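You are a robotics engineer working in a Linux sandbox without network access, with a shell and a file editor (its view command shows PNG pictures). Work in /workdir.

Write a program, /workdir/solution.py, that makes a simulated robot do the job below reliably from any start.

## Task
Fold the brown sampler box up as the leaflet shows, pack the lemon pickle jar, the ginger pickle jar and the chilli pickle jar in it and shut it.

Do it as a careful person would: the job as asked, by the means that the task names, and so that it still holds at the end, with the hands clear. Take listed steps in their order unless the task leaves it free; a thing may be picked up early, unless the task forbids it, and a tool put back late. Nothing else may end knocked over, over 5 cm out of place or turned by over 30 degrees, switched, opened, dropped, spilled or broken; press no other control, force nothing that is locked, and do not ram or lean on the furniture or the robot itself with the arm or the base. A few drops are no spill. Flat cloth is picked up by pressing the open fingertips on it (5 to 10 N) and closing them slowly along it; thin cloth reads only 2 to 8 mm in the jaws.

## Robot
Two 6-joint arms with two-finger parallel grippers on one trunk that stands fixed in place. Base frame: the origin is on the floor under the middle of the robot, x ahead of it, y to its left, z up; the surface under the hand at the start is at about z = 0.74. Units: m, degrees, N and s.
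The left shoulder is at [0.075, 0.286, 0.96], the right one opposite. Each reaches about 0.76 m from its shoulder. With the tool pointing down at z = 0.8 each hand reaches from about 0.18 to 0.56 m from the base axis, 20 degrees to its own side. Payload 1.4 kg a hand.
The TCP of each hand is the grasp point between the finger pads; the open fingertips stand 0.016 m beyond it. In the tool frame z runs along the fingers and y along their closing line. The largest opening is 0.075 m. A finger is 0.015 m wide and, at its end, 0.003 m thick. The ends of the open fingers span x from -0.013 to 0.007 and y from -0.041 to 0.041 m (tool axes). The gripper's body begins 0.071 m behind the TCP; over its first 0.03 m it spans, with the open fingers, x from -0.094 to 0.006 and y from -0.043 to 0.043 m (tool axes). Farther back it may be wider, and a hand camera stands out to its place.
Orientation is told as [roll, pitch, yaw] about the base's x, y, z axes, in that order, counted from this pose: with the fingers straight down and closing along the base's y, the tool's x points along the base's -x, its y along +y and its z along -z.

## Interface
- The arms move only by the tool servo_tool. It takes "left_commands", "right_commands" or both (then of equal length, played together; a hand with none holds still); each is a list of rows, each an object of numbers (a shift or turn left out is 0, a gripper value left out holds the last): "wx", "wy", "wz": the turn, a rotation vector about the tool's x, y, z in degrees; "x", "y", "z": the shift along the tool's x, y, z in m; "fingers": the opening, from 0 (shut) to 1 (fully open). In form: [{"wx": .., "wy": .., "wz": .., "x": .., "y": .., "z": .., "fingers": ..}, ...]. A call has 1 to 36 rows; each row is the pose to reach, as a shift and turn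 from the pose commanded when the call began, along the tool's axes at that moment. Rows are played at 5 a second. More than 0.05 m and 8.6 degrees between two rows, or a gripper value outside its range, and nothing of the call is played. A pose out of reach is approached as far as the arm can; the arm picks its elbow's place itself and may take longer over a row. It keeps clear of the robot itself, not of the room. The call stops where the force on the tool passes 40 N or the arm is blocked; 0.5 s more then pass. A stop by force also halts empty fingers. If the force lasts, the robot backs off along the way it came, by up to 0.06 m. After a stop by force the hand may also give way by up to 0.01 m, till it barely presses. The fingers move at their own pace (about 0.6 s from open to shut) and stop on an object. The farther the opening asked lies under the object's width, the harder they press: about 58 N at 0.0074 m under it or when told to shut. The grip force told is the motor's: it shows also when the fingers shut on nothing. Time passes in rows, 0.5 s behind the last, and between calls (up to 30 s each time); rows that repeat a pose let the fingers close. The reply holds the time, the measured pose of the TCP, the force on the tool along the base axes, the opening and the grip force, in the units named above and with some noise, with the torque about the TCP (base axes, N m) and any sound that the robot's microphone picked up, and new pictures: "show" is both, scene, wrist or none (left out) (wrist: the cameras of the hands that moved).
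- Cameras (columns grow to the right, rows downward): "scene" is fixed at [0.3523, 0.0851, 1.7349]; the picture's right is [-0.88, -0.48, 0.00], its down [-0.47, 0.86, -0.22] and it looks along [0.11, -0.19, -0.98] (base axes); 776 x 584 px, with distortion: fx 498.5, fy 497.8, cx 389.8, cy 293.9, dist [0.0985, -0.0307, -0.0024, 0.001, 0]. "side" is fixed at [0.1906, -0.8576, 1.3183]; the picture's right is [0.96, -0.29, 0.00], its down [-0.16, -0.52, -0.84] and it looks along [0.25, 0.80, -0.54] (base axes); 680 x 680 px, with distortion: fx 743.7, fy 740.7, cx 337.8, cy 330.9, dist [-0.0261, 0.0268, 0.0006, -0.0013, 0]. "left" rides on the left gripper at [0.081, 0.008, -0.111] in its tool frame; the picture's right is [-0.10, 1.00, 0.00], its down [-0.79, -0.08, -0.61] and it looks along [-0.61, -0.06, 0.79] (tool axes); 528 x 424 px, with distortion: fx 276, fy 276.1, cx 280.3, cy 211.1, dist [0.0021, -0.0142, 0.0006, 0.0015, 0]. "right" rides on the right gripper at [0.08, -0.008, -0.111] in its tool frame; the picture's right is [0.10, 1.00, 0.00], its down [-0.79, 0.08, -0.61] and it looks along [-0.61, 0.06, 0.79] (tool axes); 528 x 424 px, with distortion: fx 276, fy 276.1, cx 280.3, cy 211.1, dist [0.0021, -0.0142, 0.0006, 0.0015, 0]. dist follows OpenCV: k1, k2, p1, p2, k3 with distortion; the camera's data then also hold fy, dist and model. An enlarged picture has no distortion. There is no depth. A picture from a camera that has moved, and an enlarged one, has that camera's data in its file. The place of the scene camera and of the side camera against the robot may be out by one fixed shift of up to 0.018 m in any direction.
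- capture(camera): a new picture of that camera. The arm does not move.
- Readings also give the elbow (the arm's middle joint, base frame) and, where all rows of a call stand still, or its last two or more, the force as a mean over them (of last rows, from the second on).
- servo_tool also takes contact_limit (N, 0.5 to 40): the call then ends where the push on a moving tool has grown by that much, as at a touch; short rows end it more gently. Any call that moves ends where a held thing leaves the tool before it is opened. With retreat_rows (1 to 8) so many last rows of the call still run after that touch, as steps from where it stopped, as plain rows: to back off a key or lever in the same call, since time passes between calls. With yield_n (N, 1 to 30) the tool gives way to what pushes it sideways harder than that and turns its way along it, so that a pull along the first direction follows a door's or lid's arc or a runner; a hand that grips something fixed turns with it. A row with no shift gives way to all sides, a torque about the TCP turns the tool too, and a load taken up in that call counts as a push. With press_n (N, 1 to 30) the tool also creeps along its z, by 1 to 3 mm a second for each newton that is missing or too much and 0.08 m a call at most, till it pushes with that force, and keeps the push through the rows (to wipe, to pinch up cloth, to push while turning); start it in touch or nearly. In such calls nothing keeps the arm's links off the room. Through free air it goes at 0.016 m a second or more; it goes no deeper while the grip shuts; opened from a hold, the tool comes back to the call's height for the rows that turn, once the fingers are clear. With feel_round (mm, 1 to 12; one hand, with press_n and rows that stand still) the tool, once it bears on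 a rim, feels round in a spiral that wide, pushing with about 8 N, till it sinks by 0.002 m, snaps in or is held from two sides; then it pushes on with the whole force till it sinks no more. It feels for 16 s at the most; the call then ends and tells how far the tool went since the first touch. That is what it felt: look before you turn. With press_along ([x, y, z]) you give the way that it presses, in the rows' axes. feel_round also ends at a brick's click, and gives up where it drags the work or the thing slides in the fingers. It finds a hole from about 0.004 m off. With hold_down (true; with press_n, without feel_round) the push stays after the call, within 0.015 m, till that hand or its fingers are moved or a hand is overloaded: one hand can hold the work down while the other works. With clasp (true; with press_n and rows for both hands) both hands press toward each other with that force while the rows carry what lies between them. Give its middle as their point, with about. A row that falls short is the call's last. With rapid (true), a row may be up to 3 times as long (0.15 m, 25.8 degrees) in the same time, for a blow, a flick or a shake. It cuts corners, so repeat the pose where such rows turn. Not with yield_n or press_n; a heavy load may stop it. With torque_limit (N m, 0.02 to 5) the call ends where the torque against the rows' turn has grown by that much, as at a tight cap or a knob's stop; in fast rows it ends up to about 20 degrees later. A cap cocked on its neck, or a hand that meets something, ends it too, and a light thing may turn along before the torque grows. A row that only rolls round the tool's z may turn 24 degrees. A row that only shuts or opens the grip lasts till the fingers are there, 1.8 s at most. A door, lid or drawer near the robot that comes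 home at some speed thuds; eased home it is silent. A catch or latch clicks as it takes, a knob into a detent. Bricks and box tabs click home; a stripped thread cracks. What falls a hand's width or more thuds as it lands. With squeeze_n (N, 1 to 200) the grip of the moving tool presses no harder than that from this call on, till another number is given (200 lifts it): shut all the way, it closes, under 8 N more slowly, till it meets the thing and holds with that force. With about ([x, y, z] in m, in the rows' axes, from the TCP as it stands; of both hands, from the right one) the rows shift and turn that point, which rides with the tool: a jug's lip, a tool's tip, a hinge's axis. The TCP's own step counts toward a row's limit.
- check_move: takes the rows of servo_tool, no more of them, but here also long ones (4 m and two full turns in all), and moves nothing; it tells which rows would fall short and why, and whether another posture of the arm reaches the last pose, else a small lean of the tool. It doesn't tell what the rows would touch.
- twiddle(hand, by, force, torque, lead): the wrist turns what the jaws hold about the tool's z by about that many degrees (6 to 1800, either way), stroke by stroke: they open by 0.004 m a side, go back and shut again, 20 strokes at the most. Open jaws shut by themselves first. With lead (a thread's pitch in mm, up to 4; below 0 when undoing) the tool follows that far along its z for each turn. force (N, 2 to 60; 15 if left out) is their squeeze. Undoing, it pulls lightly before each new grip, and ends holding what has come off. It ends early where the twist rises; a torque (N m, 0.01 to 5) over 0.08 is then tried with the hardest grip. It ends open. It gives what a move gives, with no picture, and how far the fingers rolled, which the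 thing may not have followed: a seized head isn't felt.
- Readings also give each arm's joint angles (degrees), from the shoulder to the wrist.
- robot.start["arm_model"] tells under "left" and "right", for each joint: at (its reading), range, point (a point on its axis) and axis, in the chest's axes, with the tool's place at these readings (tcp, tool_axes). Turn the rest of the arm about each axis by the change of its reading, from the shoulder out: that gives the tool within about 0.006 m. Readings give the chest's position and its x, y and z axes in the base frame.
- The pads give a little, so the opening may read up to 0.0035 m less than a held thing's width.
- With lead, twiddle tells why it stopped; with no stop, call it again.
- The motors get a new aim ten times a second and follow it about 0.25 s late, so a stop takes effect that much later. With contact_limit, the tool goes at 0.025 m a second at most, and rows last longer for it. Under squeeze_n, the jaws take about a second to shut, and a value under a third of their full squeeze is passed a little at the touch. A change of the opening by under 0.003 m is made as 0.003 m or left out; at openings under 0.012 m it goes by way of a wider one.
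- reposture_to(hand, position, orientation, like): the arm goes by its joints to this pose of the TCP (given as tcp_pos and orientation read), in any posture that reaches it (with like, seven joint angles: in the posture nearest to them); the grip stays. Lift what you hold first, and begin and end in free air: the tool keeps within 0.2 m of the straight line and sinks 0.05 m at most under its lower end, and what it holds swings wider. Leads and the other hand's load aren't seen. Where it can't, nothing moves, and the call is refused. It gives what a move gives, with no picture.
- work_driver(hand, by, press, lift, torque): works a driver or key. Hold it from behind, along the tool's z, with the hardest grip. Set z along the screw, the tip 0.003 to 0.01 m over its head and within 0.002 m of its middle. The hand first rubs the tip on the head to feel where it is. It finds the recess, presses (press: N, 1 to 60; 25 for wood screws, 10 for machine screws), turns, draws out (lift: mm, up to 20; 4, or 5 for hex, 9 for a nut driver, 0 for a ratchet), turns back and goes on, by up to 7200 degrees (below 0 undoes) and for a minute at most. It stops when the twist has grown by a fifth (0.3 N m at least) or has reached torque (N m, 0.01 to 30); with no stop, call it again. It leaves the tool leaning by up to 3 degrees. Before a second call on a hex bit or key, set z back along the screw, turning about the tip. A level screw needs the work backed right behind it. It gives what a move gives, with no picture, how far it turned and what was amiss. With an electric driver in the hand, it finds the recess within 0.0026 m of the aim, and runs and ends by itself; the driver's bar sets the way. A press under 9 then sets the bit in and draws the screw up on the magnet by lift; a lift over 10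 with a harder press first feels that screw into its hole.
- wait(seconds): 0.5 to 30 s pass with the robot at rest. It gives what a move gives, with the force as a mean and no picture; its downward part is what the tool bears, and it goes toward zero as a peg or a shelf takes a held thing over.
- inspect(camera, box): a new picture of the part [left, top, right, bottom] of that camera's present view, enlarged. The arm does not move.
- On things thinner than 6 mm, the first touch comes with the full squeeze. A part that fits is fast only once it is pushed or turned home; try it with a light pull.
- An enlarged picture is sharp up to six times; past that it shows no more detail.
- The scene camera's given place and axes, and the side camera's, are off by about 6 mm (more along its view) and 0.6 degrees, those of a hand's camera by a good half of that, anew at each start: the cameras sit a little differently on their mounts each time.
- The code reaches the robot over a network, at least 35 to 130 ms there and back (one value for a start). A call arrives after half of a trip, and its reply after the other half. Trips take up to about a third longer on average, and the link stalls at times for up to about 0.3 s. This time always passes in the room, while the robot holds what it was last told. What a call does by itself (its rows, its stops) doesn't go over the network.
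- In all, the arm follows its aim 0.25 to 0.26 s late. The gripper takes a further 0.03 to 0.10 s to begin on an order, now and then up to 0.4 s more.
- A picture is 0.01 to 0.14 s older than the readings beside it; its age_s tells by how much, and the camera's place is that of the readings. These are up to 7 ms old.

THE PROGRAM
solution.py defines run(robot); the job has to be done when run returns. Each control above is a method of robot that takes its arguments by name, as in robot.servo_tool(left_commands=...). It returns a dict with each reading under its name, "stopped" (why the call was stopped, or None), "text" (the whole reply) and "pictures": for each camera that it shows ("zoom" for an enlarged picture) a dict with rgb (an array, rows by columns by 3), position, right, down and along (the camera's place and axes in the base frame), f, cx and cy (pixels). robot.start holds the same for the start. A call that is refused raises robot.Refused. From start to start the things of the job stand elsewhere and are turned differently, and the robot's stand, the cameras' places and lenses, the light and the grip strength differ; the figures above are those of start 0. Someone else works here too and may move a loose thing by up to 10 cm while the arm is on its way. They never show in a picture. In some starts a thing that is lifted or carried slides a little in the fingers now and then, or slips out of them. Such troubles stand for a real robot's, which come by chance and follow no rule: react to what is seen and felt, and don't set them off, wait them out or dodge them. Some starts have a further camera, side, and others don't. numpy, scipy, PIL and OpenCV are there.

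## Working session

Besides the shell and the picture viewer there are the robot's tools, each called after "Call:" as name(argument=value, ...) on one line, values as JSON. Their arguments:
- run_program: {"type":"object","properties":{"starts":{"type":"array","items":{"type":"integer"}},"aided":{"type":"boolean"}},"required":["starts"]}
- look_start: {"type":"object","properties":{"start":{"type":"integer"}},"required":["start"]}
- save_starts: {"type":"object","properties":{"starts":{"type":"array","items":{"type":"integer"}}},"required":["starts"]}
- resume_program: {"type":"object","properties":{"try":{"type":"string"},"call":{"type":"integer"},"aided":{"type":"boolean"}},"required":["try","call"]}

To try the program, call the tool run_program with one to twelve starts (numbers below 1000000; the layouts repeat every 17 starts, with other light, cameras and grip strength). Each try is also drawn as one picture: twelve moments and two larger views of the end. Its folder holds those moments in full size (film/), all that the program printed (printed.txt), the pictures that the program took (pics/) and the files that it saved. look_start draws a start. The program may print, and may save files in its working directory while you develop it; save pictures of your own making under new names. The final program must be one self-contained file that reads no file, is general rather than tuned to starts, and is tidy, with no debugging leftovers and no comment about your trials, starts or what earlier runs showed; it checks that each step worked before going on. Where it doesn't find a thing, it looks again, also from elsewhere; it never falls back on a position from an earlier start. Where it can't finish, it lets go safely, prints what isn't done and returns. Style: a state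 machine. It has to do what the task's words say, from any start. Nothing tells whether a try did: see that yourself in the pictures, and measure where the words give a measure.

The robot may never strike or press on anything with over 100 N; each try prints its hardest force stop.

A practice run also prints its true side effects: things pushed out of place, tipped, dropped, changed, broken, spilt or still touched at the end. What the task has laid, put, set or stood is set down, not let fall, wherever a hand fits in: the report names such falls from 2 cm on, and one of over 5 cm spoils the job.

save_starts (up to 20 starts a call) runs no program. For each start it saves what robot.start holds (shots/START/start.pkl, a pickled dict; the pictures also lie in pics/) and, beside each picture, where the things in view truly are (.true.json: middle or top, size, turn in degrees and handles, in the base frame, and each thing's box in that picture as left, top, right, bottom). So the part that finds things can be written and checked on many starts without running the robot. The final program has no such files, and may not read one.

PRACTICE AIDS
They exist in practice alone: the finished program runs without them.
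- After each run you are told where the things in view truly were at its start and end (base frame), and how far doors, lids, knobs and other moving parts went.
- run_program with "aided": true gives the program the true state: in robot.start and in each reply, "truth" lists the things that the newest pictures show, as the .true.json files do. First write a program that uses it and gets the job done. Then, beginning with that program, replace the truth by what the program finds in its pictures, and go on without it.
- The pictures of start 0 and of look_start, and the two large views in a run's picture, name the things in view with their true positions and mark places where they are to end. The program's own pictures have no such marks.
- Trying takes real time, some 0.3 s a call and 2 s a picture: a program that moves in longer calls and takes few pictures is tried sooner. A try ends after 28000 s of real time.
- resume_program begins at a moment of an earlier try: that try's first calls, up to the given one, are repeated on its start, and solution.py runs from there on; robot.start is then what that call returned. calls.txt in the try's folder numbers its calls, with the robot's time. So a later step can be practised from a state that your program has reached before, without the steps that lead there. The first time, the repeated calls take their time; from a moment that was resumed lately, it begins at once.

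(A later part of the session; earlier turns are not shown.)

```bash
cd /workdir && cat src/m4_hands.py
```

```text
# ---------------------------------------------------------------- moves and looks that all steps share

REST = {'left': Aim(np.array([0.27, 0.27, 0.95]), facing(0)), 'right': Aim(np.array([0.27, -0.42, 0.95]), facing(0))}

# Grips on a jar, each reaching farther than the last: the hand's pitch, and how far the fingertips pass the jar's middle.
GRIPS = ((22, 3), (30, 5), (38, 7), (45, 8), (50, 8), (55, 8), (59, 7), (59, 3))

# The hand's pitches between which a fallen jar is turned up, the fullest turn first.
RIGHTING = ((-30, 55), (-17, 55), (-30, 45), (-5, 55), (-17, 45), (-30, 30), (3, 57))

# How a jar is moved: by which hand, in which grip, and how far the hand is swung round at the jar and at its new place.
Move = collections.namedtuple('Move', 'hand grip swing place last_swing')


def raised(aim, millimetres, opening=None):
    return Aim(aim.tip + UP * millimetres / 1000, aim.R, aim.opening if opening is None else opening)


def withdrawn(aim, millimetres, opening=None):
    return Aim(aim.tip - aim.R[:, 2] * millimetres / 1000, aim.R, aim.opening if opening is None else opening)


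class Hands:
    """What the two hands can do with the box, and what they know of it."""

    def __init__(self, robot):
        self.tracker = Tracker()
        self.rig = Rig(robot, self.tracker)
        self.arms = self.rig.arms
        self.found, self.done, self.pinching, self.failures = set(), set(), set(), collections.Counter()
        self.depth, self.pinch_radius, self.tipped, self.picked = 0.70, 20, None, None
        self.stowed, self.fallen, self.upset = {}, {}, set()

    def go(self, hand, aims, **options):
        self.rig.move({hand: aims}, **options)

    def planner(self, hand, opening, without=None, load=0):
        return Planner(self.rig, hand, [self.tracker.jar(jar) for jar in LIDS if jar in self.found - {without}], self.depth, opening, load)

    def travel(self, hand, goal):
        """Goes to an aim by a way that keeps clear of everything."""
        arm = self.arms[hand]
        if arm.astray > 0.01:
            arm.command, arm.stopped = arm.reading, True
        q, margin, _ = arm.solve(goal)
        require(margin > -3, 'a pose is out of reach')
        opening = arm.width if goal.opening is None else goal.opening
        postures, cut = self.planner(hand, max(opening, arm.width)).route(q)
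        require(cut < 0.15, f'the {hand} hand finds no free way')
        aims = [arm.true_pose(q, *arm.chain.forward(q)[:2])._replace(opening=goal.opening) for q in postures[:-1]]
        self.go(hand, aims + [goal], pace=0.5 if postures[:, 2].min() < Chain.ELBOW_EASY * RAD else 1, squeeze_n=200)
        self.rig.settle(hand)

    def resting(self, hand):
        return np.linalg.norm(self.arms[hand].pose.tip - REST[hand].tip) < 0.04

    def rest(self, hand):
        if not self.resting(hand):
            self.travel(hand, REST[hand])

    def rest_both(self):
        for hand in HANDS:
            self.rest(hand)

    def view(self, camera):
        return self.rig.view(camera, self.tracker.box.point((-60, 0, 30)))

    def search(self, headings):
        """Finds the box anew in the fixed camera's picture."""
        view, tracker = self.rig.view('scene'), self.tracker
        before, found = tracker.state, []
        for place in spot_box(view.picture, tracker.eye(view), tracker.surface(), tracker.box.origin, headings):
            tracker.put(*place, 10)
            found.append(self.explain([view], 0))
            tracker.state = before
        state = max(found, key=lambda fit: fit[0])[2]
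        require(state, 'the box is not to be seen')
        tracker.state = state

    def explain(self, views, slide, guesses=({},), spread=0):
        """The best fit to these views, if the box has slid by about this much: score, support and state."""
        tracker, before, best = self.tracker, self.tracker.state, (0, 0, None)
        for guess in guesses:
            tracker.loosen(slide)
            for crease, angle in guess.items():
                tracker.expect(crease, angle, spread)
            fits = [fit for view in views if (fit := tracker.observe(view))]
            score = sum(fit['score'] for fit in fits)
            if score > best[0]:
                best = score, min(fit['quality'] for fit in fits), tracker.state
            tracker.state = before
        return best

    def locate(self, *cameras, guesses=({},), spread=9):
        """Looks at the box with these cameras, and searches for it if they do not show it where it was.
        Of several guesses at the angles of its creases, the one that leads to the best fit is taken."""
        views = [self.view(camera) for camera in cameras]
        score, quality, state = self.explain(views, 0, guesses, spread)
        if quality < 0.66:
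            slid = self.explain(views, 15, guesses, spread)
            if slid[0] > 1.3 * score + 0.5 and slid[1] > 0.6:
                state = slid[2]
        if state is None:
            if 'scene' not in cameras:
                return self.locate('scene', *cameras, guesses=guesses, spread=spread)
            self.search(self.tracker.heading + np.arange(-40, 41, 5))
            state = self.explain(views, 0, guesses, spread)[2]
        self.tracker.state = state or self.tracker.state
        for jar, place in self.stowed.items():
            self.tracker.put_jar(jar, self.tracker.box.point(place), 4)
        if 'scene' in cameras and self.slope() < 85:
            self.notice_moved_jars(views[cameras.index('scene')])

    def find_leaflet(self):
        """Sees where the leaflet stands. Until then the hands keep away from the whole far side of the table."""
        views = [self.rig.view('scene')]
        for azimuth in (-50, -35):
            if not self.tracker.leaflet:
                self.travel('left', Aim(np.array([0.35, -0.02, 1.02]), facing(azimuth, 50), 75))
                views.append(self.rig.view('left'))
                self.tracker.leaflet = spot_leaflet([(view.picture, self.tracker.eye(view)) for view in views])
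        self.rest('left')

    def slope(self):
        return self.tracker.angle('back') + self.tracker.angle('lid')

    def measure(self, crease, angles, *cameras):
        """The angle of a crease that has been worked and should now be near one of these angles."""
        self.locate(*cameras, guesses=[{crease: angle} for angle in angles])
        return self.tracker.angle(crease)

    def approach(self, hand, goal, *cameras):
        """Goes to goal() and looks, until that place holds still."""
        for _ in range(3):
            aim = goal()
            self.travel(hand, aim)
            self.locate(*cameras, hand)
            if np.linalg.norm(goal().tip - aim.tip) < 0.015:
                return
        raise Trouble('the box does not stay where it was seen')

    def pinch(self, hand, aim, thinnest, thickest, what):
        self.go(hand, [aim._replace(opening=0)] * 4, squeeze_n=200)
        if self.arms[hand].grip < 30:
            self.go(hand, [Aim(opening=0)])
        require(thinnest < self.arms[hand].width < thickest, f'{what} is not in the jaws')

    def hold_down(self, hand, u, v, pitch):
        """Pins the blank to the table with the shut fingertips."""
        def aim():
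            tip = self.tracker.box.point((u, v, 3))
            return Aim(tip, facing(self.arms[hand].radial(tip), pitch), 0)

        self.approach(hand, lambda: raised(aim(), 60))
        self.go(hand, [raised(aim(), z) for z in (25, 12, 6, 2)] + [aim()._replace(force=-UP * n) for n in (4, 8, 8)])
        level = raised(aim(), (self.arms[hand].pose.tip - aim().tip)[2] * 1000)
        self.go(hand, [level._replace(force=-UP * n) for n in (12, 18)])

    def lift_off(self, hand):
        self.go(hand, [raised(self.arms[hand].pose, z) for z in (10, 70)])

    def side(self, s, u=0):
        return self.tracker.box.crease((u, s * 81.5, HALF), (0, s, 0), (-1, 0, 0))

    def front(self, v=0):
        return self.tracker.box.crease((86.5, v, HALF), (1, 0, 0), ALONG)

    def on_far_wall(self, angle, opening, radius=20, force=None):
        return self.side(-1, -42).astride(angle, opening, radius, 24, force)

    def press_far_wall(self, angle, newtons):
        """Keeps the pinched far wall at an angle and the tray pressed on the table."""
        self.go('right', [self.on_far_wall(angle, 0, self.pinch_radius, -UP * min(newtons, 7))] * 2, pace=0.3)
        if newtons > 7:
            self.pinch_radius = np.linalg.norm(self.side(-1).local(self.arms['right'].pose.tip)[::2])
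            self.go('right', [self.on_far_wall(angle, 0, self.pinch_radius, -UP * newtons)])
        self.tracker.expect('far wall', angle, 2)

    def on_roll(self, v, z, opening, pitch, lean=90):
        return self.front(v).jaws((-3.5, 0, z - HALF), lean, opening, pitch)

    def take_far_wall(self):
        if 'right' not in self.pinching:
            self.approach('right', lambda: self.on_far_wall(self.tracker.angle('far wall'), 40, 90))
            aim = self.on_far_wall(self.tracker.angle('far wall'), 40)
            self.go('right', [aim])
            self.pinch('right', aim, 1, 4.5, 'the far wall')
            self.pinching.add('right')
            self.pinch_radius = np.linalg.norm(self.side(-1).local(self.arms['right'].pose.tip)[::2])

    def take_front_wall(self):
        if 'left' not in self.pinching:
            self.approach('left', lambda: self.on_roll(10, 85, 40, 35))
            self.go('left', [self.on_roll(10, 12, 40, 35)])
            self.pinch('left', self.on_roll(10, 12, 0, 35), 7.5, 12, 'the front wall')
            self.pinching.add('left')

    def let_go(self, hand):
        """Opens the jaws off the wall that they pinch and draws them back."""
        if hand in self.pinching:
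            pose = self.arms[hand].pose._replace(opening=28)
            self.go(hand, [pose] * 3 + [withdrawn(pose, 25), raised(withdrawn(pose, 25), 50)], squeeze_n=200)
            self.pinching.discard(hand)
            self.tracker.loosen(2)

    def grip_on_box(self, hand):
        """A function that gives the hand's aim for a frame of the box that it holds."""
        box, grip = self.tracker.box, self.arms[hand].pose
        return lambda to: Aim(to.point(box.local(grip.tip)), to.axes @ box.axes.T @ grip.R)

    def box_place(self):
        return *self.tracker.box.origin[:2], self.tracker.heading

    def way_to(self, place):
        return np.linspace(self.box_place(), place, 7)

    def swept(self, *places):
        """The points of the table that the box passes over on its way to these places, with room to fold and to hold it."""
        u, v, _ = self.tracker.outline.cloud.T
        needed = self.tracker.outline.cloud[(u < 135) & (np.abs(v) < 105) | ('front wall' not in self.done)]
        return cKDTree(np.vstack([lying(*at).point(needed)[:, :2] for place in places for at in self.way_to(place)]))

    def carry(self, hand, place):
        """Slides the box, which the hand has pinched, to another place and presses it flat there."""
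        for tolerance in (5, 9):
            if self.misplaced(place, tolerance):
                require(not self.jars_near(self.swept(place), 0.02), 'a jar stands in the way')
                aim_for = self.grip_on_box(hand)
                aims = [raised(aim_for(lying(*at)), 2) for at in self.way_to(place)]
                self.go(hand, aims + [raised(aims[-1], -2)._replace(force=-UP * n) for n in (0, 5, 8, 8, 3)], pace=0.5)
                self.tracker.put(*place, 4)
                self.locate('scene', hand)

    def misplaced(self, place, tolerance):
        return np.abs(np.subtract(self.box_place(), place) / (0.001, 0.001, 0.4)).max() > tolerance

    # ---- jars

    def packed(self, jar):
        return np.abs(self.tracker.box.local(self.tracker.jar(jar))[:2]).max() < 68

    def jars_near(self, points, distance):
        return [jar for jar in LIDS if not self.packed(jar) and points.query(self.tracker.jar(jar)[:2])[0] < distance]

    def notice_moved_jars(self, view):
        for jar in self.found - self.done - self.upset:
            seen = spot_lid(view.picture, self.tracker.eye(view), jar)
            if seen and seen[1] < CLEAR_LID and np.linalg.norm((seen[0] - self.tracker.jar(jar))[:2]) > 0.025:
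                self.tracker.put_jar(jar, seen[0], 10)

    def sight_fallen(self, view, jar):
        if lies := spot_fallen(view.picture, self.tracker.eye(view), jar):
            self.tracker.put_jar(jar, lies[0], 5)
            self.fallen[jar] = lies[1]

    def see_jars(self, camera):
        """Tells the jars that a camera shows. Those that may have been upset are also looked for on their sides."""
        view = self.rig.view(camera)
        self.tracker.observe(view)
        for jar in self.upset - set(self.fallen):
            self.sight_fallen(view, jar)
        seen = {jar for jar in LIDS if jar in self.fallen or self.tracker.sight(view, jar)}
        self.found |= seen
        return seen

    def look_out(self, hand, place):
        """Brings the hand's camera to where it has this place in view, and tells the jars that it sees."""
        arm = self.arms[hand]
        azimuth, distance = arm.radial(place), arm.distance(place)
        low = Aim(place - rot(UP, azimuth)[:, 0] * max(distance - 0.57, 0.01), facing(azimuth, np.clip((distance - 0.38) * 160, 10, 30)), 75)
        planner = self.planner(hand, 75)
        self.travel(hand, max((raised(low, z) for z in (110, 150, 190, 230)), key=lambda aim: min(planner.rate([aim], ignore=('arm', 'elbow')), 18)))
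        return self.see_jars(hand)

    def find_jars(self, wanted):
        missing = set(wanted) - self.see_jars('scene')
        for hand, x, y in (('left', 0.55, 0.1), ('right', 0.58, -0.08), ('left', 0.42, -0.05), ('right', 0.4, -0.3)):
            if missing:
                missing -= self.look_out(hand, np.array([x, y, TABLE]))
                self.rest(hand)
        self.upset |= missing
        require(not missing, 'not to be seen: the jar of ' + ' and '.join(sorted(missing)))
        self.depth = max([self.depth] + [self.tracker.jar(jar)[:2].sum() + 0.035 for jar in wanted])

    def jar_aim(self, hand, place, grip, swing, opening=68):
        """The fingertips astride a jar; the flatter the hand, the higher, so that its camera clears the table."""
        (c, s), azimuth = cs(grip[0]), self.arms[hand].radial(place) + swing
        height = np.clip(23 + 90 * s - 138 * c, 11, 34)
        return Aim(place + rot(UP, azimuth) @ (grip[1], 0, height) / 1000, facing(azimuth, grip[0]), opening)

    def grasps(self, jar):
        """Ways to take a jar, the best first: merit, hand, grip and swing."""
        place, options = self.tracker.jar(jar), []
        for hand in HANDS:
            planner = self.planner(hand, 68, jar)
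            for (rank, grip), swing in itertools.product(enumerate(GRIPS), (0, 25, -25)):
                aim = self.jar_aim(hand, place, grip, swing)
                room = planner.rate([self.above(aim), aim], ignore=('table', 'arm'))
                if room > -5:
                    options.append((min(room, 12) - 2.2 * rank - 0.1 * abs(swing) + 3 * (hand == 'left'), hand, grip, swing))
        return sorted(options, reverse=True)

    @staticmethod
    def above(aim):
        return raised(withdrawn(aim, 30), 55 - 30 * -aim.R[2, 2])

    def plan_move(self, jar, targets, least=0):
        """The best way to bring a jar to one of the targets (places, with the hand's azimuth there or None)."""
        for _, hand, grip, swing in self.grasps(jar):
            planner = self.planner(hand, 56, jar)
            for place, azimuth in targets:
                if self.arms[hand].distance(place) < 0.51 + grip[0] / 250:
                    for to in (0, 25, -25) if azimuth is None else (azimuth - self.arms[hand].radial(place),):
                        aim = self.jar_aim(hand, place, grip, to)
                        if planner.rate([aim, raised(aim, 66)], ignore=('table', 'wall', 'arm')) > least:
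                            return Move(hand, grip, swing, place, to)
        return None

    def look_at_jar(self, hand, jar):
        """Looks at a jar with the hand that is to move it; tells whether it stands where it was seen before."""
        place = self.tracker.jar(jar)
        self.rest(HANDS[1 - HANDS.index(hand)])
        if jar not in self.look_out(hand, place):
            self.rest(hand)
            self.find_jars([jar])
            return False
        return np.linalg.norm(self.tracker.jar(jar) - place) < 0.02 and jar not in self.fallen

    def pick(self, jar, move):
        """Grips a jar as planned; tells whether it did, which it does not if the jar turns out to stand elsewhere."""
        hand = move.hand
        if not self.look_at_jar(hand, jar):
            return False
        place = self.tracker.jar(jar)
        above = self.above(self.jar_aim(hand, place, move.grip, move.swing, 75))
        self.travel(hand, above)
        self.tracker.put_jar(jar, place, 10)
        if jar not in self.see_jars(hand) and self.look_at_jar(hand, jar):
            self.travel(hand, above)
        if np.linalg.norm(self.tracker.jar(jar) - place) > 0.02 or jar in self.fallen:
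            return False
        self.grip_jar(hand, jar, self.jar_aim(hand, self.tracker.jar(jar), move.grip, move.swing))
        return True

    def grip_jar(self, hand, jar, aim):
        self.upset.add(jar)
        self.picked = aim.tip, aim.R
        self.go(hand, [self.above(aim), withdrawn(aim, 15), aim], pace=0.5)
        self.pinch(hand, aim, 38, 47, f'the {jar} jar')

    def release_jar(self, hand, jar, aim, place, lid_azimuth=None):
        """Lowers a jar until it stands, or lies with its lid facing this way, lets it go and looks at it."""
        self.go(hand, [raised(aim, z) for z in (12, 5, 1, -1, -1)], pace=0.6, holding=True)
        require(self.arms[hand].width > 38, f'the {jar} jar slipped out of the jaws')
        self.tracker.put_jar(jar, place, 4)
        if lid_azimuth is not None:
            self.fallen[jar] = lid_azimuth
        aim = aim._replace(opening=54)
        self.go(hand, [aim] * 3 + [raised(aim, 25), raised(withdrawn(aim, 15), 70)])
        self.see_jars(hand)
        self.upset -= {jar} - set(self.fallen)

    def set_down(self, jar, move, pocket=None):
        """Carries a gripped jar upright, no higher than it must, and stands it at the planned place or in a pocket of the box."""
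        def between(k, height):
            swing = move.swing + (move.last_swing - move.swing) * k
            return raised(self.jar_aim(hand, begin + (move.place - begin) * k, move.grip, swing, 0), height)

        hand, begin, shares = move.hand, self.tracker.jar(jar), np.linspace(0, 1, 15)
        planner, aims, height = self.planner(hand, 46, jar, 0.024), [], 15
        for k, then in zip(shares, shares[1:]):
            height = next((h for h in (15, 54) if h >= height and planner.rate([between(then, h)], ignore=('table', 'wall', 'elbow')) > 11), 68)
            aims += [between(k, height)]
        self.go(hand, aims + [between(1, height)], pace=0.5, holding=True)
        if pocket:
            self.tracker.loosen(1)
            self.locate('scene', hand)
            move = move._replace(place=self.tracker.box.point(pocket))
            self.go(hand, [between(1, height)] * 2, pace=0.6, holding=True)
        self.release_jar(hand, jar, between(1, 0), move.place)

    def plan_righting(self, jar, lid_azimuth):
        """Plans to turn a fallen jar so nearly upright that it stands, or else to lay it where that can be done.
        Gives the hand, its aims from the grip to the release, the jar's place there, and its lid's azimuth if it still lies."""
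        def holding(hand, x, y, swing, pitch, height=22):
            R = facing(self.arms[hand].radial(np.array([x, y, 0])) + swing, pitch)
            return Aim(np.array([x, y, TABLE + height / 1000]) + R[:, 2] * 0.008, R, 0)

        @functools.cache
        def fits(hand, *at):
            return planners[hand].rate([holding(hand, *at), self.above(holding(hand, *at))], ignore=('arm', 'elbow')) > -1

        def ways(hand, x, y, azimuth, pitch, last_pitch):
            swing = round((azimuth - self.arms[hand].radial(np.array([x, y, 0])) + 180) % 360 - 180)
            if fits(hand, x, y, swing, pitch):
                ends = ((*spot[:2], to, last_pitch) for spot in spots[hand] for to in (0, 30, -30, 60, -60, 90, -90, 115, -115))
                yield from (((x, y, swing, pitch), end) for end in itertools.islice((end for end in ends if fits(hand, *end)), 12))

        def turns(x, y, azimuth):
            for pitches, hand, flip in itertools.product(RIGHTING, HANDS, (0, 1)):
                c, s = cs(90 - pitches[1] + pitches[0])
                for first, last in ways(hand, x, y, azimuth + 180 * flip, pitches[flip], pitches[1 - flip]):
                    yield hand, (*first, 22), (*last, 20 * c + 22 * s), None

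        def shifts(x, y, azimuth):
            for pitch, hand, offset in itertools.product((25, 35, 45, 55), HANDS, (0, 180, 90, -90)):
                for first, last in ways(hand, x, y, azimuth + offset, pitch, pitch):
                    after = self.arms[hand].radial(np.r_[last[:2], 0]) + last[2] - offset
                    if any(turns(*last[:2], after)):
                        yield hand, (*first, 22), (*last, 22), after

        planners, lies = {hand: self.planner(hand, 62, jar) for hand in HANDS}, (*self.tracker.jar(jar)[:2], lid_azimuth)
        free = self.free_spots(jar, self.swept(self.box_place()), 0.3)
        spots = {hand: sorted(free, key=self.arms[hand].distance)[:24:3] for hand in HANDS}
        for hand, first, last, after in itertools.chain(itertools.islice(turns(*lies), 40), itertools.islice(shifts(*lies), 40)):
            course = [holding(hand, *at) for at in np.linspace(first, last, 12)]
            for height in (25, 75):
                aims = [raised(aim, height) for aim in course]
                if self.planner(hand, 46, jar, 0.03).rate(aims, ignore=('arm', 'elbow')) > 2:
                    return hand, [course[0], *aims, course[-1]], last[:2], after
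        raise Trouble(f'there is no way to stand the {jar} jar up')

    def stand_jar(self, jar):
        """Takes a fallen jar, turns it upright in the air and stands it on the table."""
        self.rest_both()
        self.sight_fallen(self.rig.view('scene', self.tracker.jar(jar), 0.12), jar)
        hand, (grip, *aims, last), place, after = self.plan_righting(jar, self.fallen.pop(jar))
        self.travel(hand, self.above(grip)._replace(opening=68))
        self.grip_jar(hand, jar, grip._replace(opening=68))
        self.go(hand, aims, pace=0.5, holding=True)
        self.release_jar(hand, jar, last, place, after)

    def nudging(self, hand, jar, beyond, pushed):
        """The shut fingers on their side, at arm's length, with their straight edge against a jar that they have pushed this far."""
        shoulder, place, side = self.arms[hand].chain.points[0], self.tracker.jar(jar), 1 if hand == 'right' else -1
        distance = self.arms[hand].distance(place)
        axes = rot(UP, self.arms[hand].radial(place) + side * (pushed - 28) / 1000 / distance / RAD)
        tip = np.r_[shoulder[:2], TABLE + 0.021] + axes[:, 0] * (distance + beyond / 1000)
        return Aim(tip, frame(axes @ way(-19), axes[:, 1] * side), 0)

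    def nudge_jar(self, jar):
        """Pushes a jar that is too far off for a grip sideways, towards the other arm."""
        ways = []
        for hand in HANDS:
            self.look_at_jar(hand, jar)
        for hand, beyond, far in itertools.product(HANDS, range(16, -5, -2), (60, 40, 25)):
            aims = [self.nudging(hand, jar, beyond, pushed) for pushed in (-18, 20, far)]
            room = self.planner(hand, 0, jar).rate(aims + [raised(aims[0], 45)], ignore=('table', 'arm', 'elbow'))
            if room > 0:
                ways.append((min(room, 15) / 2 + beyond + far / 10, hand, beyond, far))
        require(ways, f'the {jar} jar is out of reach')
        _, hand, beyond, far = max(ways)
        aims = [self.nudging(hand, jar, beyond, pushed) for pushed in [-18] * 2 + steps(-18, far, 4) + [far - 16] * 2]
        self.rest(HANDS[1 - HANDS.index(hand)])
        self.travel(hand, raised(aims[0], 45))
        self.upset.add(jar)
        self.go(hand, [raised(aims[0], 15)] + aims + [raised(aims[-1], 45)], pace=0.5)
        self.tracker.put_jar(jar, aims[-3].tip + aims[-3].R[:, 0] * 0.028, 15)

    def elbow_room(self, jar, place):
        return min(np.linalg.norm(place - self.tracker.jar(other)) for other in LIDS if other != jar)

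    def free_spots(self, jar, keep_clear, least_depth):
        """Places on the table within easy reach that keep clear of these points and of the other jars."""
        spots = [np.array([(a + b) / 2, (a - b) / 2, TABLE]) for a in np.arange(self.depth, least_depth, -0.02) for b in np.arange(0.33, 0.68, 0.02)]
        return [spot for spot in spots if keep_clear.query(spot[:2])[0] > 0.038 and self.elbow_room(jar, spot) > 0.052
                and min(arm.distance(spot) for arm in self.arms.values()) < 0.645]

    def shift_jar(self, jar, keep_clear):
        """Stands a jar at the nearest free spot."""
        if jar in self.fallen:
            return self.stand_jar(jar)
        if not self.grasps(jar):
            return self.nudge_jar(jar)
        spots = sorted(self.free_spots(jar, keep_clear, 0.5),
                       key=lambda spot: np.linalg.norm(spot - self.tracker.jar(jar)) + 8 * max(0.075 - self.elbow_room(jar, spot), 0))
        move = self.plan_move(jar, [(spot, None) for spot in spots[:30]])
        require(move, f'there is no way to move the {jar} jar')
        if self.pick(jar, move):
            self.set_down(jar, move)
```

```bash
cd /workdir && sed -n 1,175p src/m5_job.py
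```

```text
# ---------------------------------------------------------------- the job

# Where the box is worked on (x, y, heading), so that both arms reach the part in hand.
CLAW_PLACE = (0.395, -0.12, 46)
EAR_PLACE = (0.402, -0.05, 55)
FRONT_EAR_PLACE = (0.385, -0.04, 55)
ROLL_PLACE = (0.335, -0.125, 53)
TIP_PLACE = (0.41, -0.03, 48)
LID_PLACE = (0.415, -0.03, 60)
WING_PLACE = (0.418, -0.02, 51)
SHUT_PLACE = (0.396, -0.028, 75)

# The steps of the job in their order: the state that begins each, and what it gets done.
STEPS = (('side_walls', ('far wall', 'near wall')), ('back_ears', ('near back ear', 'far back ear')),
         ('front_ears', ('near front ear', 'far front ear')), ('roll_front', ('front wall',)), ('back_wall', ('back wall',)),
         ('crease_lid', ('lid crease',)), ('wings', ('near wing', 'far wing')), ('flap', ('flap',)), ('pack', tuple(LIDS)),
         ('lower_lid', ('flap in the tray',)), ('press_lid', ('shut lid',)))

# The least angles at which the creases have to stay for the later steps.
LEAST = {'near back ear': 84, 'far back ear': 84, 'near front ear': 62, 'far front ear': 70, 'near wing': 86, 'far wing': 86, 'flap': 52}

TABLE_EDGE = 0.3
POCKETS = ((22, -40, 3), (-38, -6, 3), (25, 21, 3))


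class Job(Hands):
    """The state machine: each state does one step, checks it and names the next state."""

    def survey(self):
        self.rest_both()
        self.search(np.arange(-180, 180, 5))
        self.see_jars('scene')
        for hand, views in (('right', ((40, 0, 35), (20, 20, -35))), ('left', ((60, 20, 35), (90, 30, -35)))):
            for u, v, lean in views:
                tip = self.tracker.box.point((u, v, 130))
                tip[:2] = np.clip(tip[:2], (0.34, -0.07), (0.42, 0.05))
                R = facing(self.arms[hand].radial(tip), 15) @ rot([1, 0, 0], lean * 0.6) @ rot(UP, lean)
                self.travel(hand, Aim(tip, R, 75))
                self.see_jars(hand)
            self.rest(hand)
        self.find_leaflet()
        return self.clear_table

    def clear_table(self):
        """Stands fallen jars up, and moves those aside that stand where the box is going to be worked on."""
        places = (SHUT_PLACE,) if 'flap' in self.done else (TIP_PLACE, LID_PLACE, WING_PLACE, SHUT_PLACE) if 'front wall' in self.done \
            else (CLAW_PLACE, EAR_PLACE, ROLL_PLACE)
        if loose := [jar for jar in LIDS if jar not in self.done]:
            self.find_jars(loose)
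            swept = self.swept(*places)
            if in_the_way := list(self.fallen) or self.jars_near(swept, 0.031):
                for jar in sorted(in_the_way, key=lambda jar: -self.tracker.jar(jar)[:2].sum()):
                    self.shift_jar(jar, swept)
                self.rest_both()
                return self.clear_table
        return self.next_step()

    def next_step(self):
        return next(getattr(self, state) for state, parts in STEPS if not self.done.issuperset(parts))

    # ---- side walls

    def side_walls(self):
        """Chooses a wall that is still to be raised, and the place on it where the right hand has most room."""
        todo = [s for s in (-1, 1) if SIDES[s] + ' wall' not in self.done]
        if not todo:
            return self.next_step()
        if todo == [1]:
            self.place_tray(CLAW_PLACE)
        planner, options = self.planner('right', 74), []
        for top, u, s in itertools.product((145, 135), (0, -25, 25, -50, 50), todo):
            crease, lean = self.side(s, u), min(top, 138) if s > 0 else top
            aims = [crease.finger(np.array([-14, 0, z]), 87, 74) for z in (45, 0)] + [self.clawing(crease, np.zeros(3), lean + 3, 45, 27)]
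            x, y, _ = crease.point((60, 0, 0))
            room = min(25, planner.rate(aims, ignore=('table', 'card')), (x - y - TABLE_EDGE) * 707)
            options.append((room - (145 - top) + self.tracker.angle(SIDES[s] + ' wall'), s, u, lean))
        room, *self.hook = max(options, key=lambda option: option[0])
        if room < 0 and len(todo) == 2 or room < -30 and todo == [-1]:
            return self.pull_blank
        require(room > -30, 'the side wall is out of reach')
        return self.claw_wall

    def pull_blank(self):
        """Draws the flat blank closer, with both fingertips on the table behind its far edge or its front edge."""
        def behind(pitch, gap, z, newtons=0):
            tip = self.tracker.box.point(np.add(edge, np.multiply(outward, gap)) + UP * z)
            return Aim(tip, facing(bearing(self.tracker.box.axes @ outward), pitch), 75, -UP * newtons)

        offset = self.tracker.box.local(lying(*EAR_PLACE).origin)
        edge, outward = min((((-72, -131, 0), (0, -1, 0)), ((192.6, 0, 0), (1, 0, 0))), key=lambda option: offset @ option[1])
        stroke = np.clip(-offset @ outward, 30, 130)
        ways = [(hand, pitch) for pitch in (10, 20, 30, 40) for hand in ('right', 'left') if self.planner(hand, 75).rate(
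            [behind(pitch, 24, 60), behind(pitch, 24, 0), behind(pitch, -stroke, 0)], ignore=('table', 'card', 'leaflet', 'arm')) > 3]
        require(ways, 'the blank is out of reach')
        hand, pitch = ways[0]
        self.approach(hand, lambda: behind(pitch, 18, 60), 'scene')
        self.go(hand, [behind(pitch, 18, z) for z in (25, 12, 6, 2)] + [behind(pitch, 18, 1, 4)] * 2)
        level = self.tracker.box.local(self.arms[hand].pose.tip)[2]
        self.go(hand, [behind(pitch, gap, level, 3) for gap in steps(18, 6 - stroke, 6)] + [behind(pitch, 10 - stroke, z) for z in (level, 15, 70)])
        self.tracker.put(*self.tracker.box.point(np.multiply(outward, -stroke))[:2], self.tracker.heading, 12)
        self.locate('scene', hand)
        self.rest(hand)
        return self.clear_table

    @staticmethod
    def clawing(crease, tip, lean, gap, newtons):
        """The jaws shut on a wall's width, the inner finger pressed into the crease; less so, once the wall has risen."""
        k = ramp(lean, 105, 140)
        return crease.finger(tip, lean, gap, gap - 8, force=-way(90 + 14 * k) * newtons * (1 - 0.2 * k))

    def over_wall(self, x, z, gap, newtons=0, pitch=0):
        """The jaws upright across the chosen side wall, told by the inner fingertip."""
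        return self.side(*self.hook[:2]).finger(np.array([x, 0, z]), 86.5, gap, pitch=pitch, force=-UP * newtons)._replace(at=None)

    def claw_wall(self):
        """One finger stands in the crease, the other hooks the wall's edge, and the hand leans inward.
        The wall keeps half of that bend, so that it takes a few strokes."""
        def inner_tip():
            return crease.local(arm.pose.tip) - way(86.5 - 90) * arm.width / 2

        (s, u, top), arm = self.hook, self.arms['right']
        wall = SIDES[s] + ' wall'
        self.approach('right', lambda: self.over_wall(-14, 45, 73.5, pitch=8), *(['scene'] if self.tracker.angle(wall) < 15 else []))
        crease, angle = self.side(s, u), self.tracker.angle(wall)
        if angle > 36:
            return self.pinch_wall
        self.go('right', [self.over_wall(-14, z, 73.5, pitch=z / 6) for z in (25, 12, 6, 3)] + [self.over_wall(-14, 2, 73.5, n) for n in (5, 10, 10)])
        level = inner_tip()[2]
        newtons, span = 27 - 5 * ramp(angle, 5, 25) - self.failures['claw_wall'], 49.5 * cs(angle)[0]
        self.go('right', [self.over_wall(-10, level, 61.5, 12)] + [self.over_wall(-3, level, 49.5, n) for n in (12, 12, newtons, newtons)])
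        newtons -= np.clip(arm.force[2] - newtons + 2, 0, 12)
        self.go('right', [self.over_wall(-3, level, 49.5, newtons)])
        self.tracker.loosen(2, **{wall: 15})
        self.go('right', [Aim(opening=gap) for gap in steps(49.5, span - 10, 3.5) + [span - 10] for _ in range(3)], squeeze_n=24)
        width, tip = arm.width, inner_tip()
        self.go('right', [self.clawing(crease, tip, lean, width, newtons) for lean in [88.5] + steps(88.5, top, 6) + [top] * 2])
        self.go('right', [crease.finger(tip, top, 57.5, force=-UP * 10)] * 2 + [crease.finger(tip + UP * 5, top, 59.5)]
                + [crease.finger(tip + (-9, 0, 8), lean, 68) for lean in steps(top, 86.5)] + [self.over_wall(-14, 45, 73.5, pitch=8)], squeeze_n=200)
        self.measure(wall, (angle / 2 + 28, angle, 72), 'right')
        return self.claw_wall

    def pinch_wall(self):
        """The jaws rise with the edge of the steep wall while they close, which turns it upright between them."""
        wall = SIDES[self.hook[0]] + ' wall'
        self.go('right', [self.over_wall(*at, pitch=16) for at in ((-14, 20, 73.5), (-14, 7, 73.5), (-8, 6, 55))])
        self.go('right', [self.over_wall(*at, pitch=16) for at in ((-5, 6, 45), (-4, 12, 34), (-3, 16, 24), (-3, 18, 15), (-3, 18, 8))], pace=0.15)
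        self.pinch('right', self.side(*self.hook[:2]).astride(88, 0, 16, 16), 1, 4.5, f'the {wall}')
        self.tracker.expect(wall, 86, 3)
        self.tracker.loosen(4)
        self.locate('right')
        self.carry('right', CLAW_PLACE if self.hook[0] < 0 and 'near wall' not in self.done else EAR_PLACE)
        return self.bend_wall

    def bend_wall(self):
        """Bends the pinched wall far enough inward that it stays up."""
        def astride(angle, opening, radius=16):
            return crease.astride(angle, opening, radius, 16)

        s = self.hook[0]
        wall, crease = SIDES[s] + ' wall', self.side(s, self.tracker.box.local(self.arms['right'].pose.tip)[0])
        self.go('right', [astride(angle, 0) for angle in steps(88, 145)])
        self.rig.wait(15)
        require(self.arms['right'].width > 1, f'the {wall} slipped out of the jaws')
        self.go('right', [astride(angle, 0) for angle in steps(145, 82)] + [astride(82, 30, radius) for radius in (17, 25, 85)])
        self.tracker.loosen(4)
        require(self.measure(wall, (76, 45), 'right', 'scene') > 60, f'the {wall} does not stay up')
        self.done.add(wall)
        return self.side_walls

    # ---- ears

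    def back_ears(self):
        self.place_tray(EAR_PLACE)
        self.rest('right')
        self.hold_down('left', 165, 20, 25)
```

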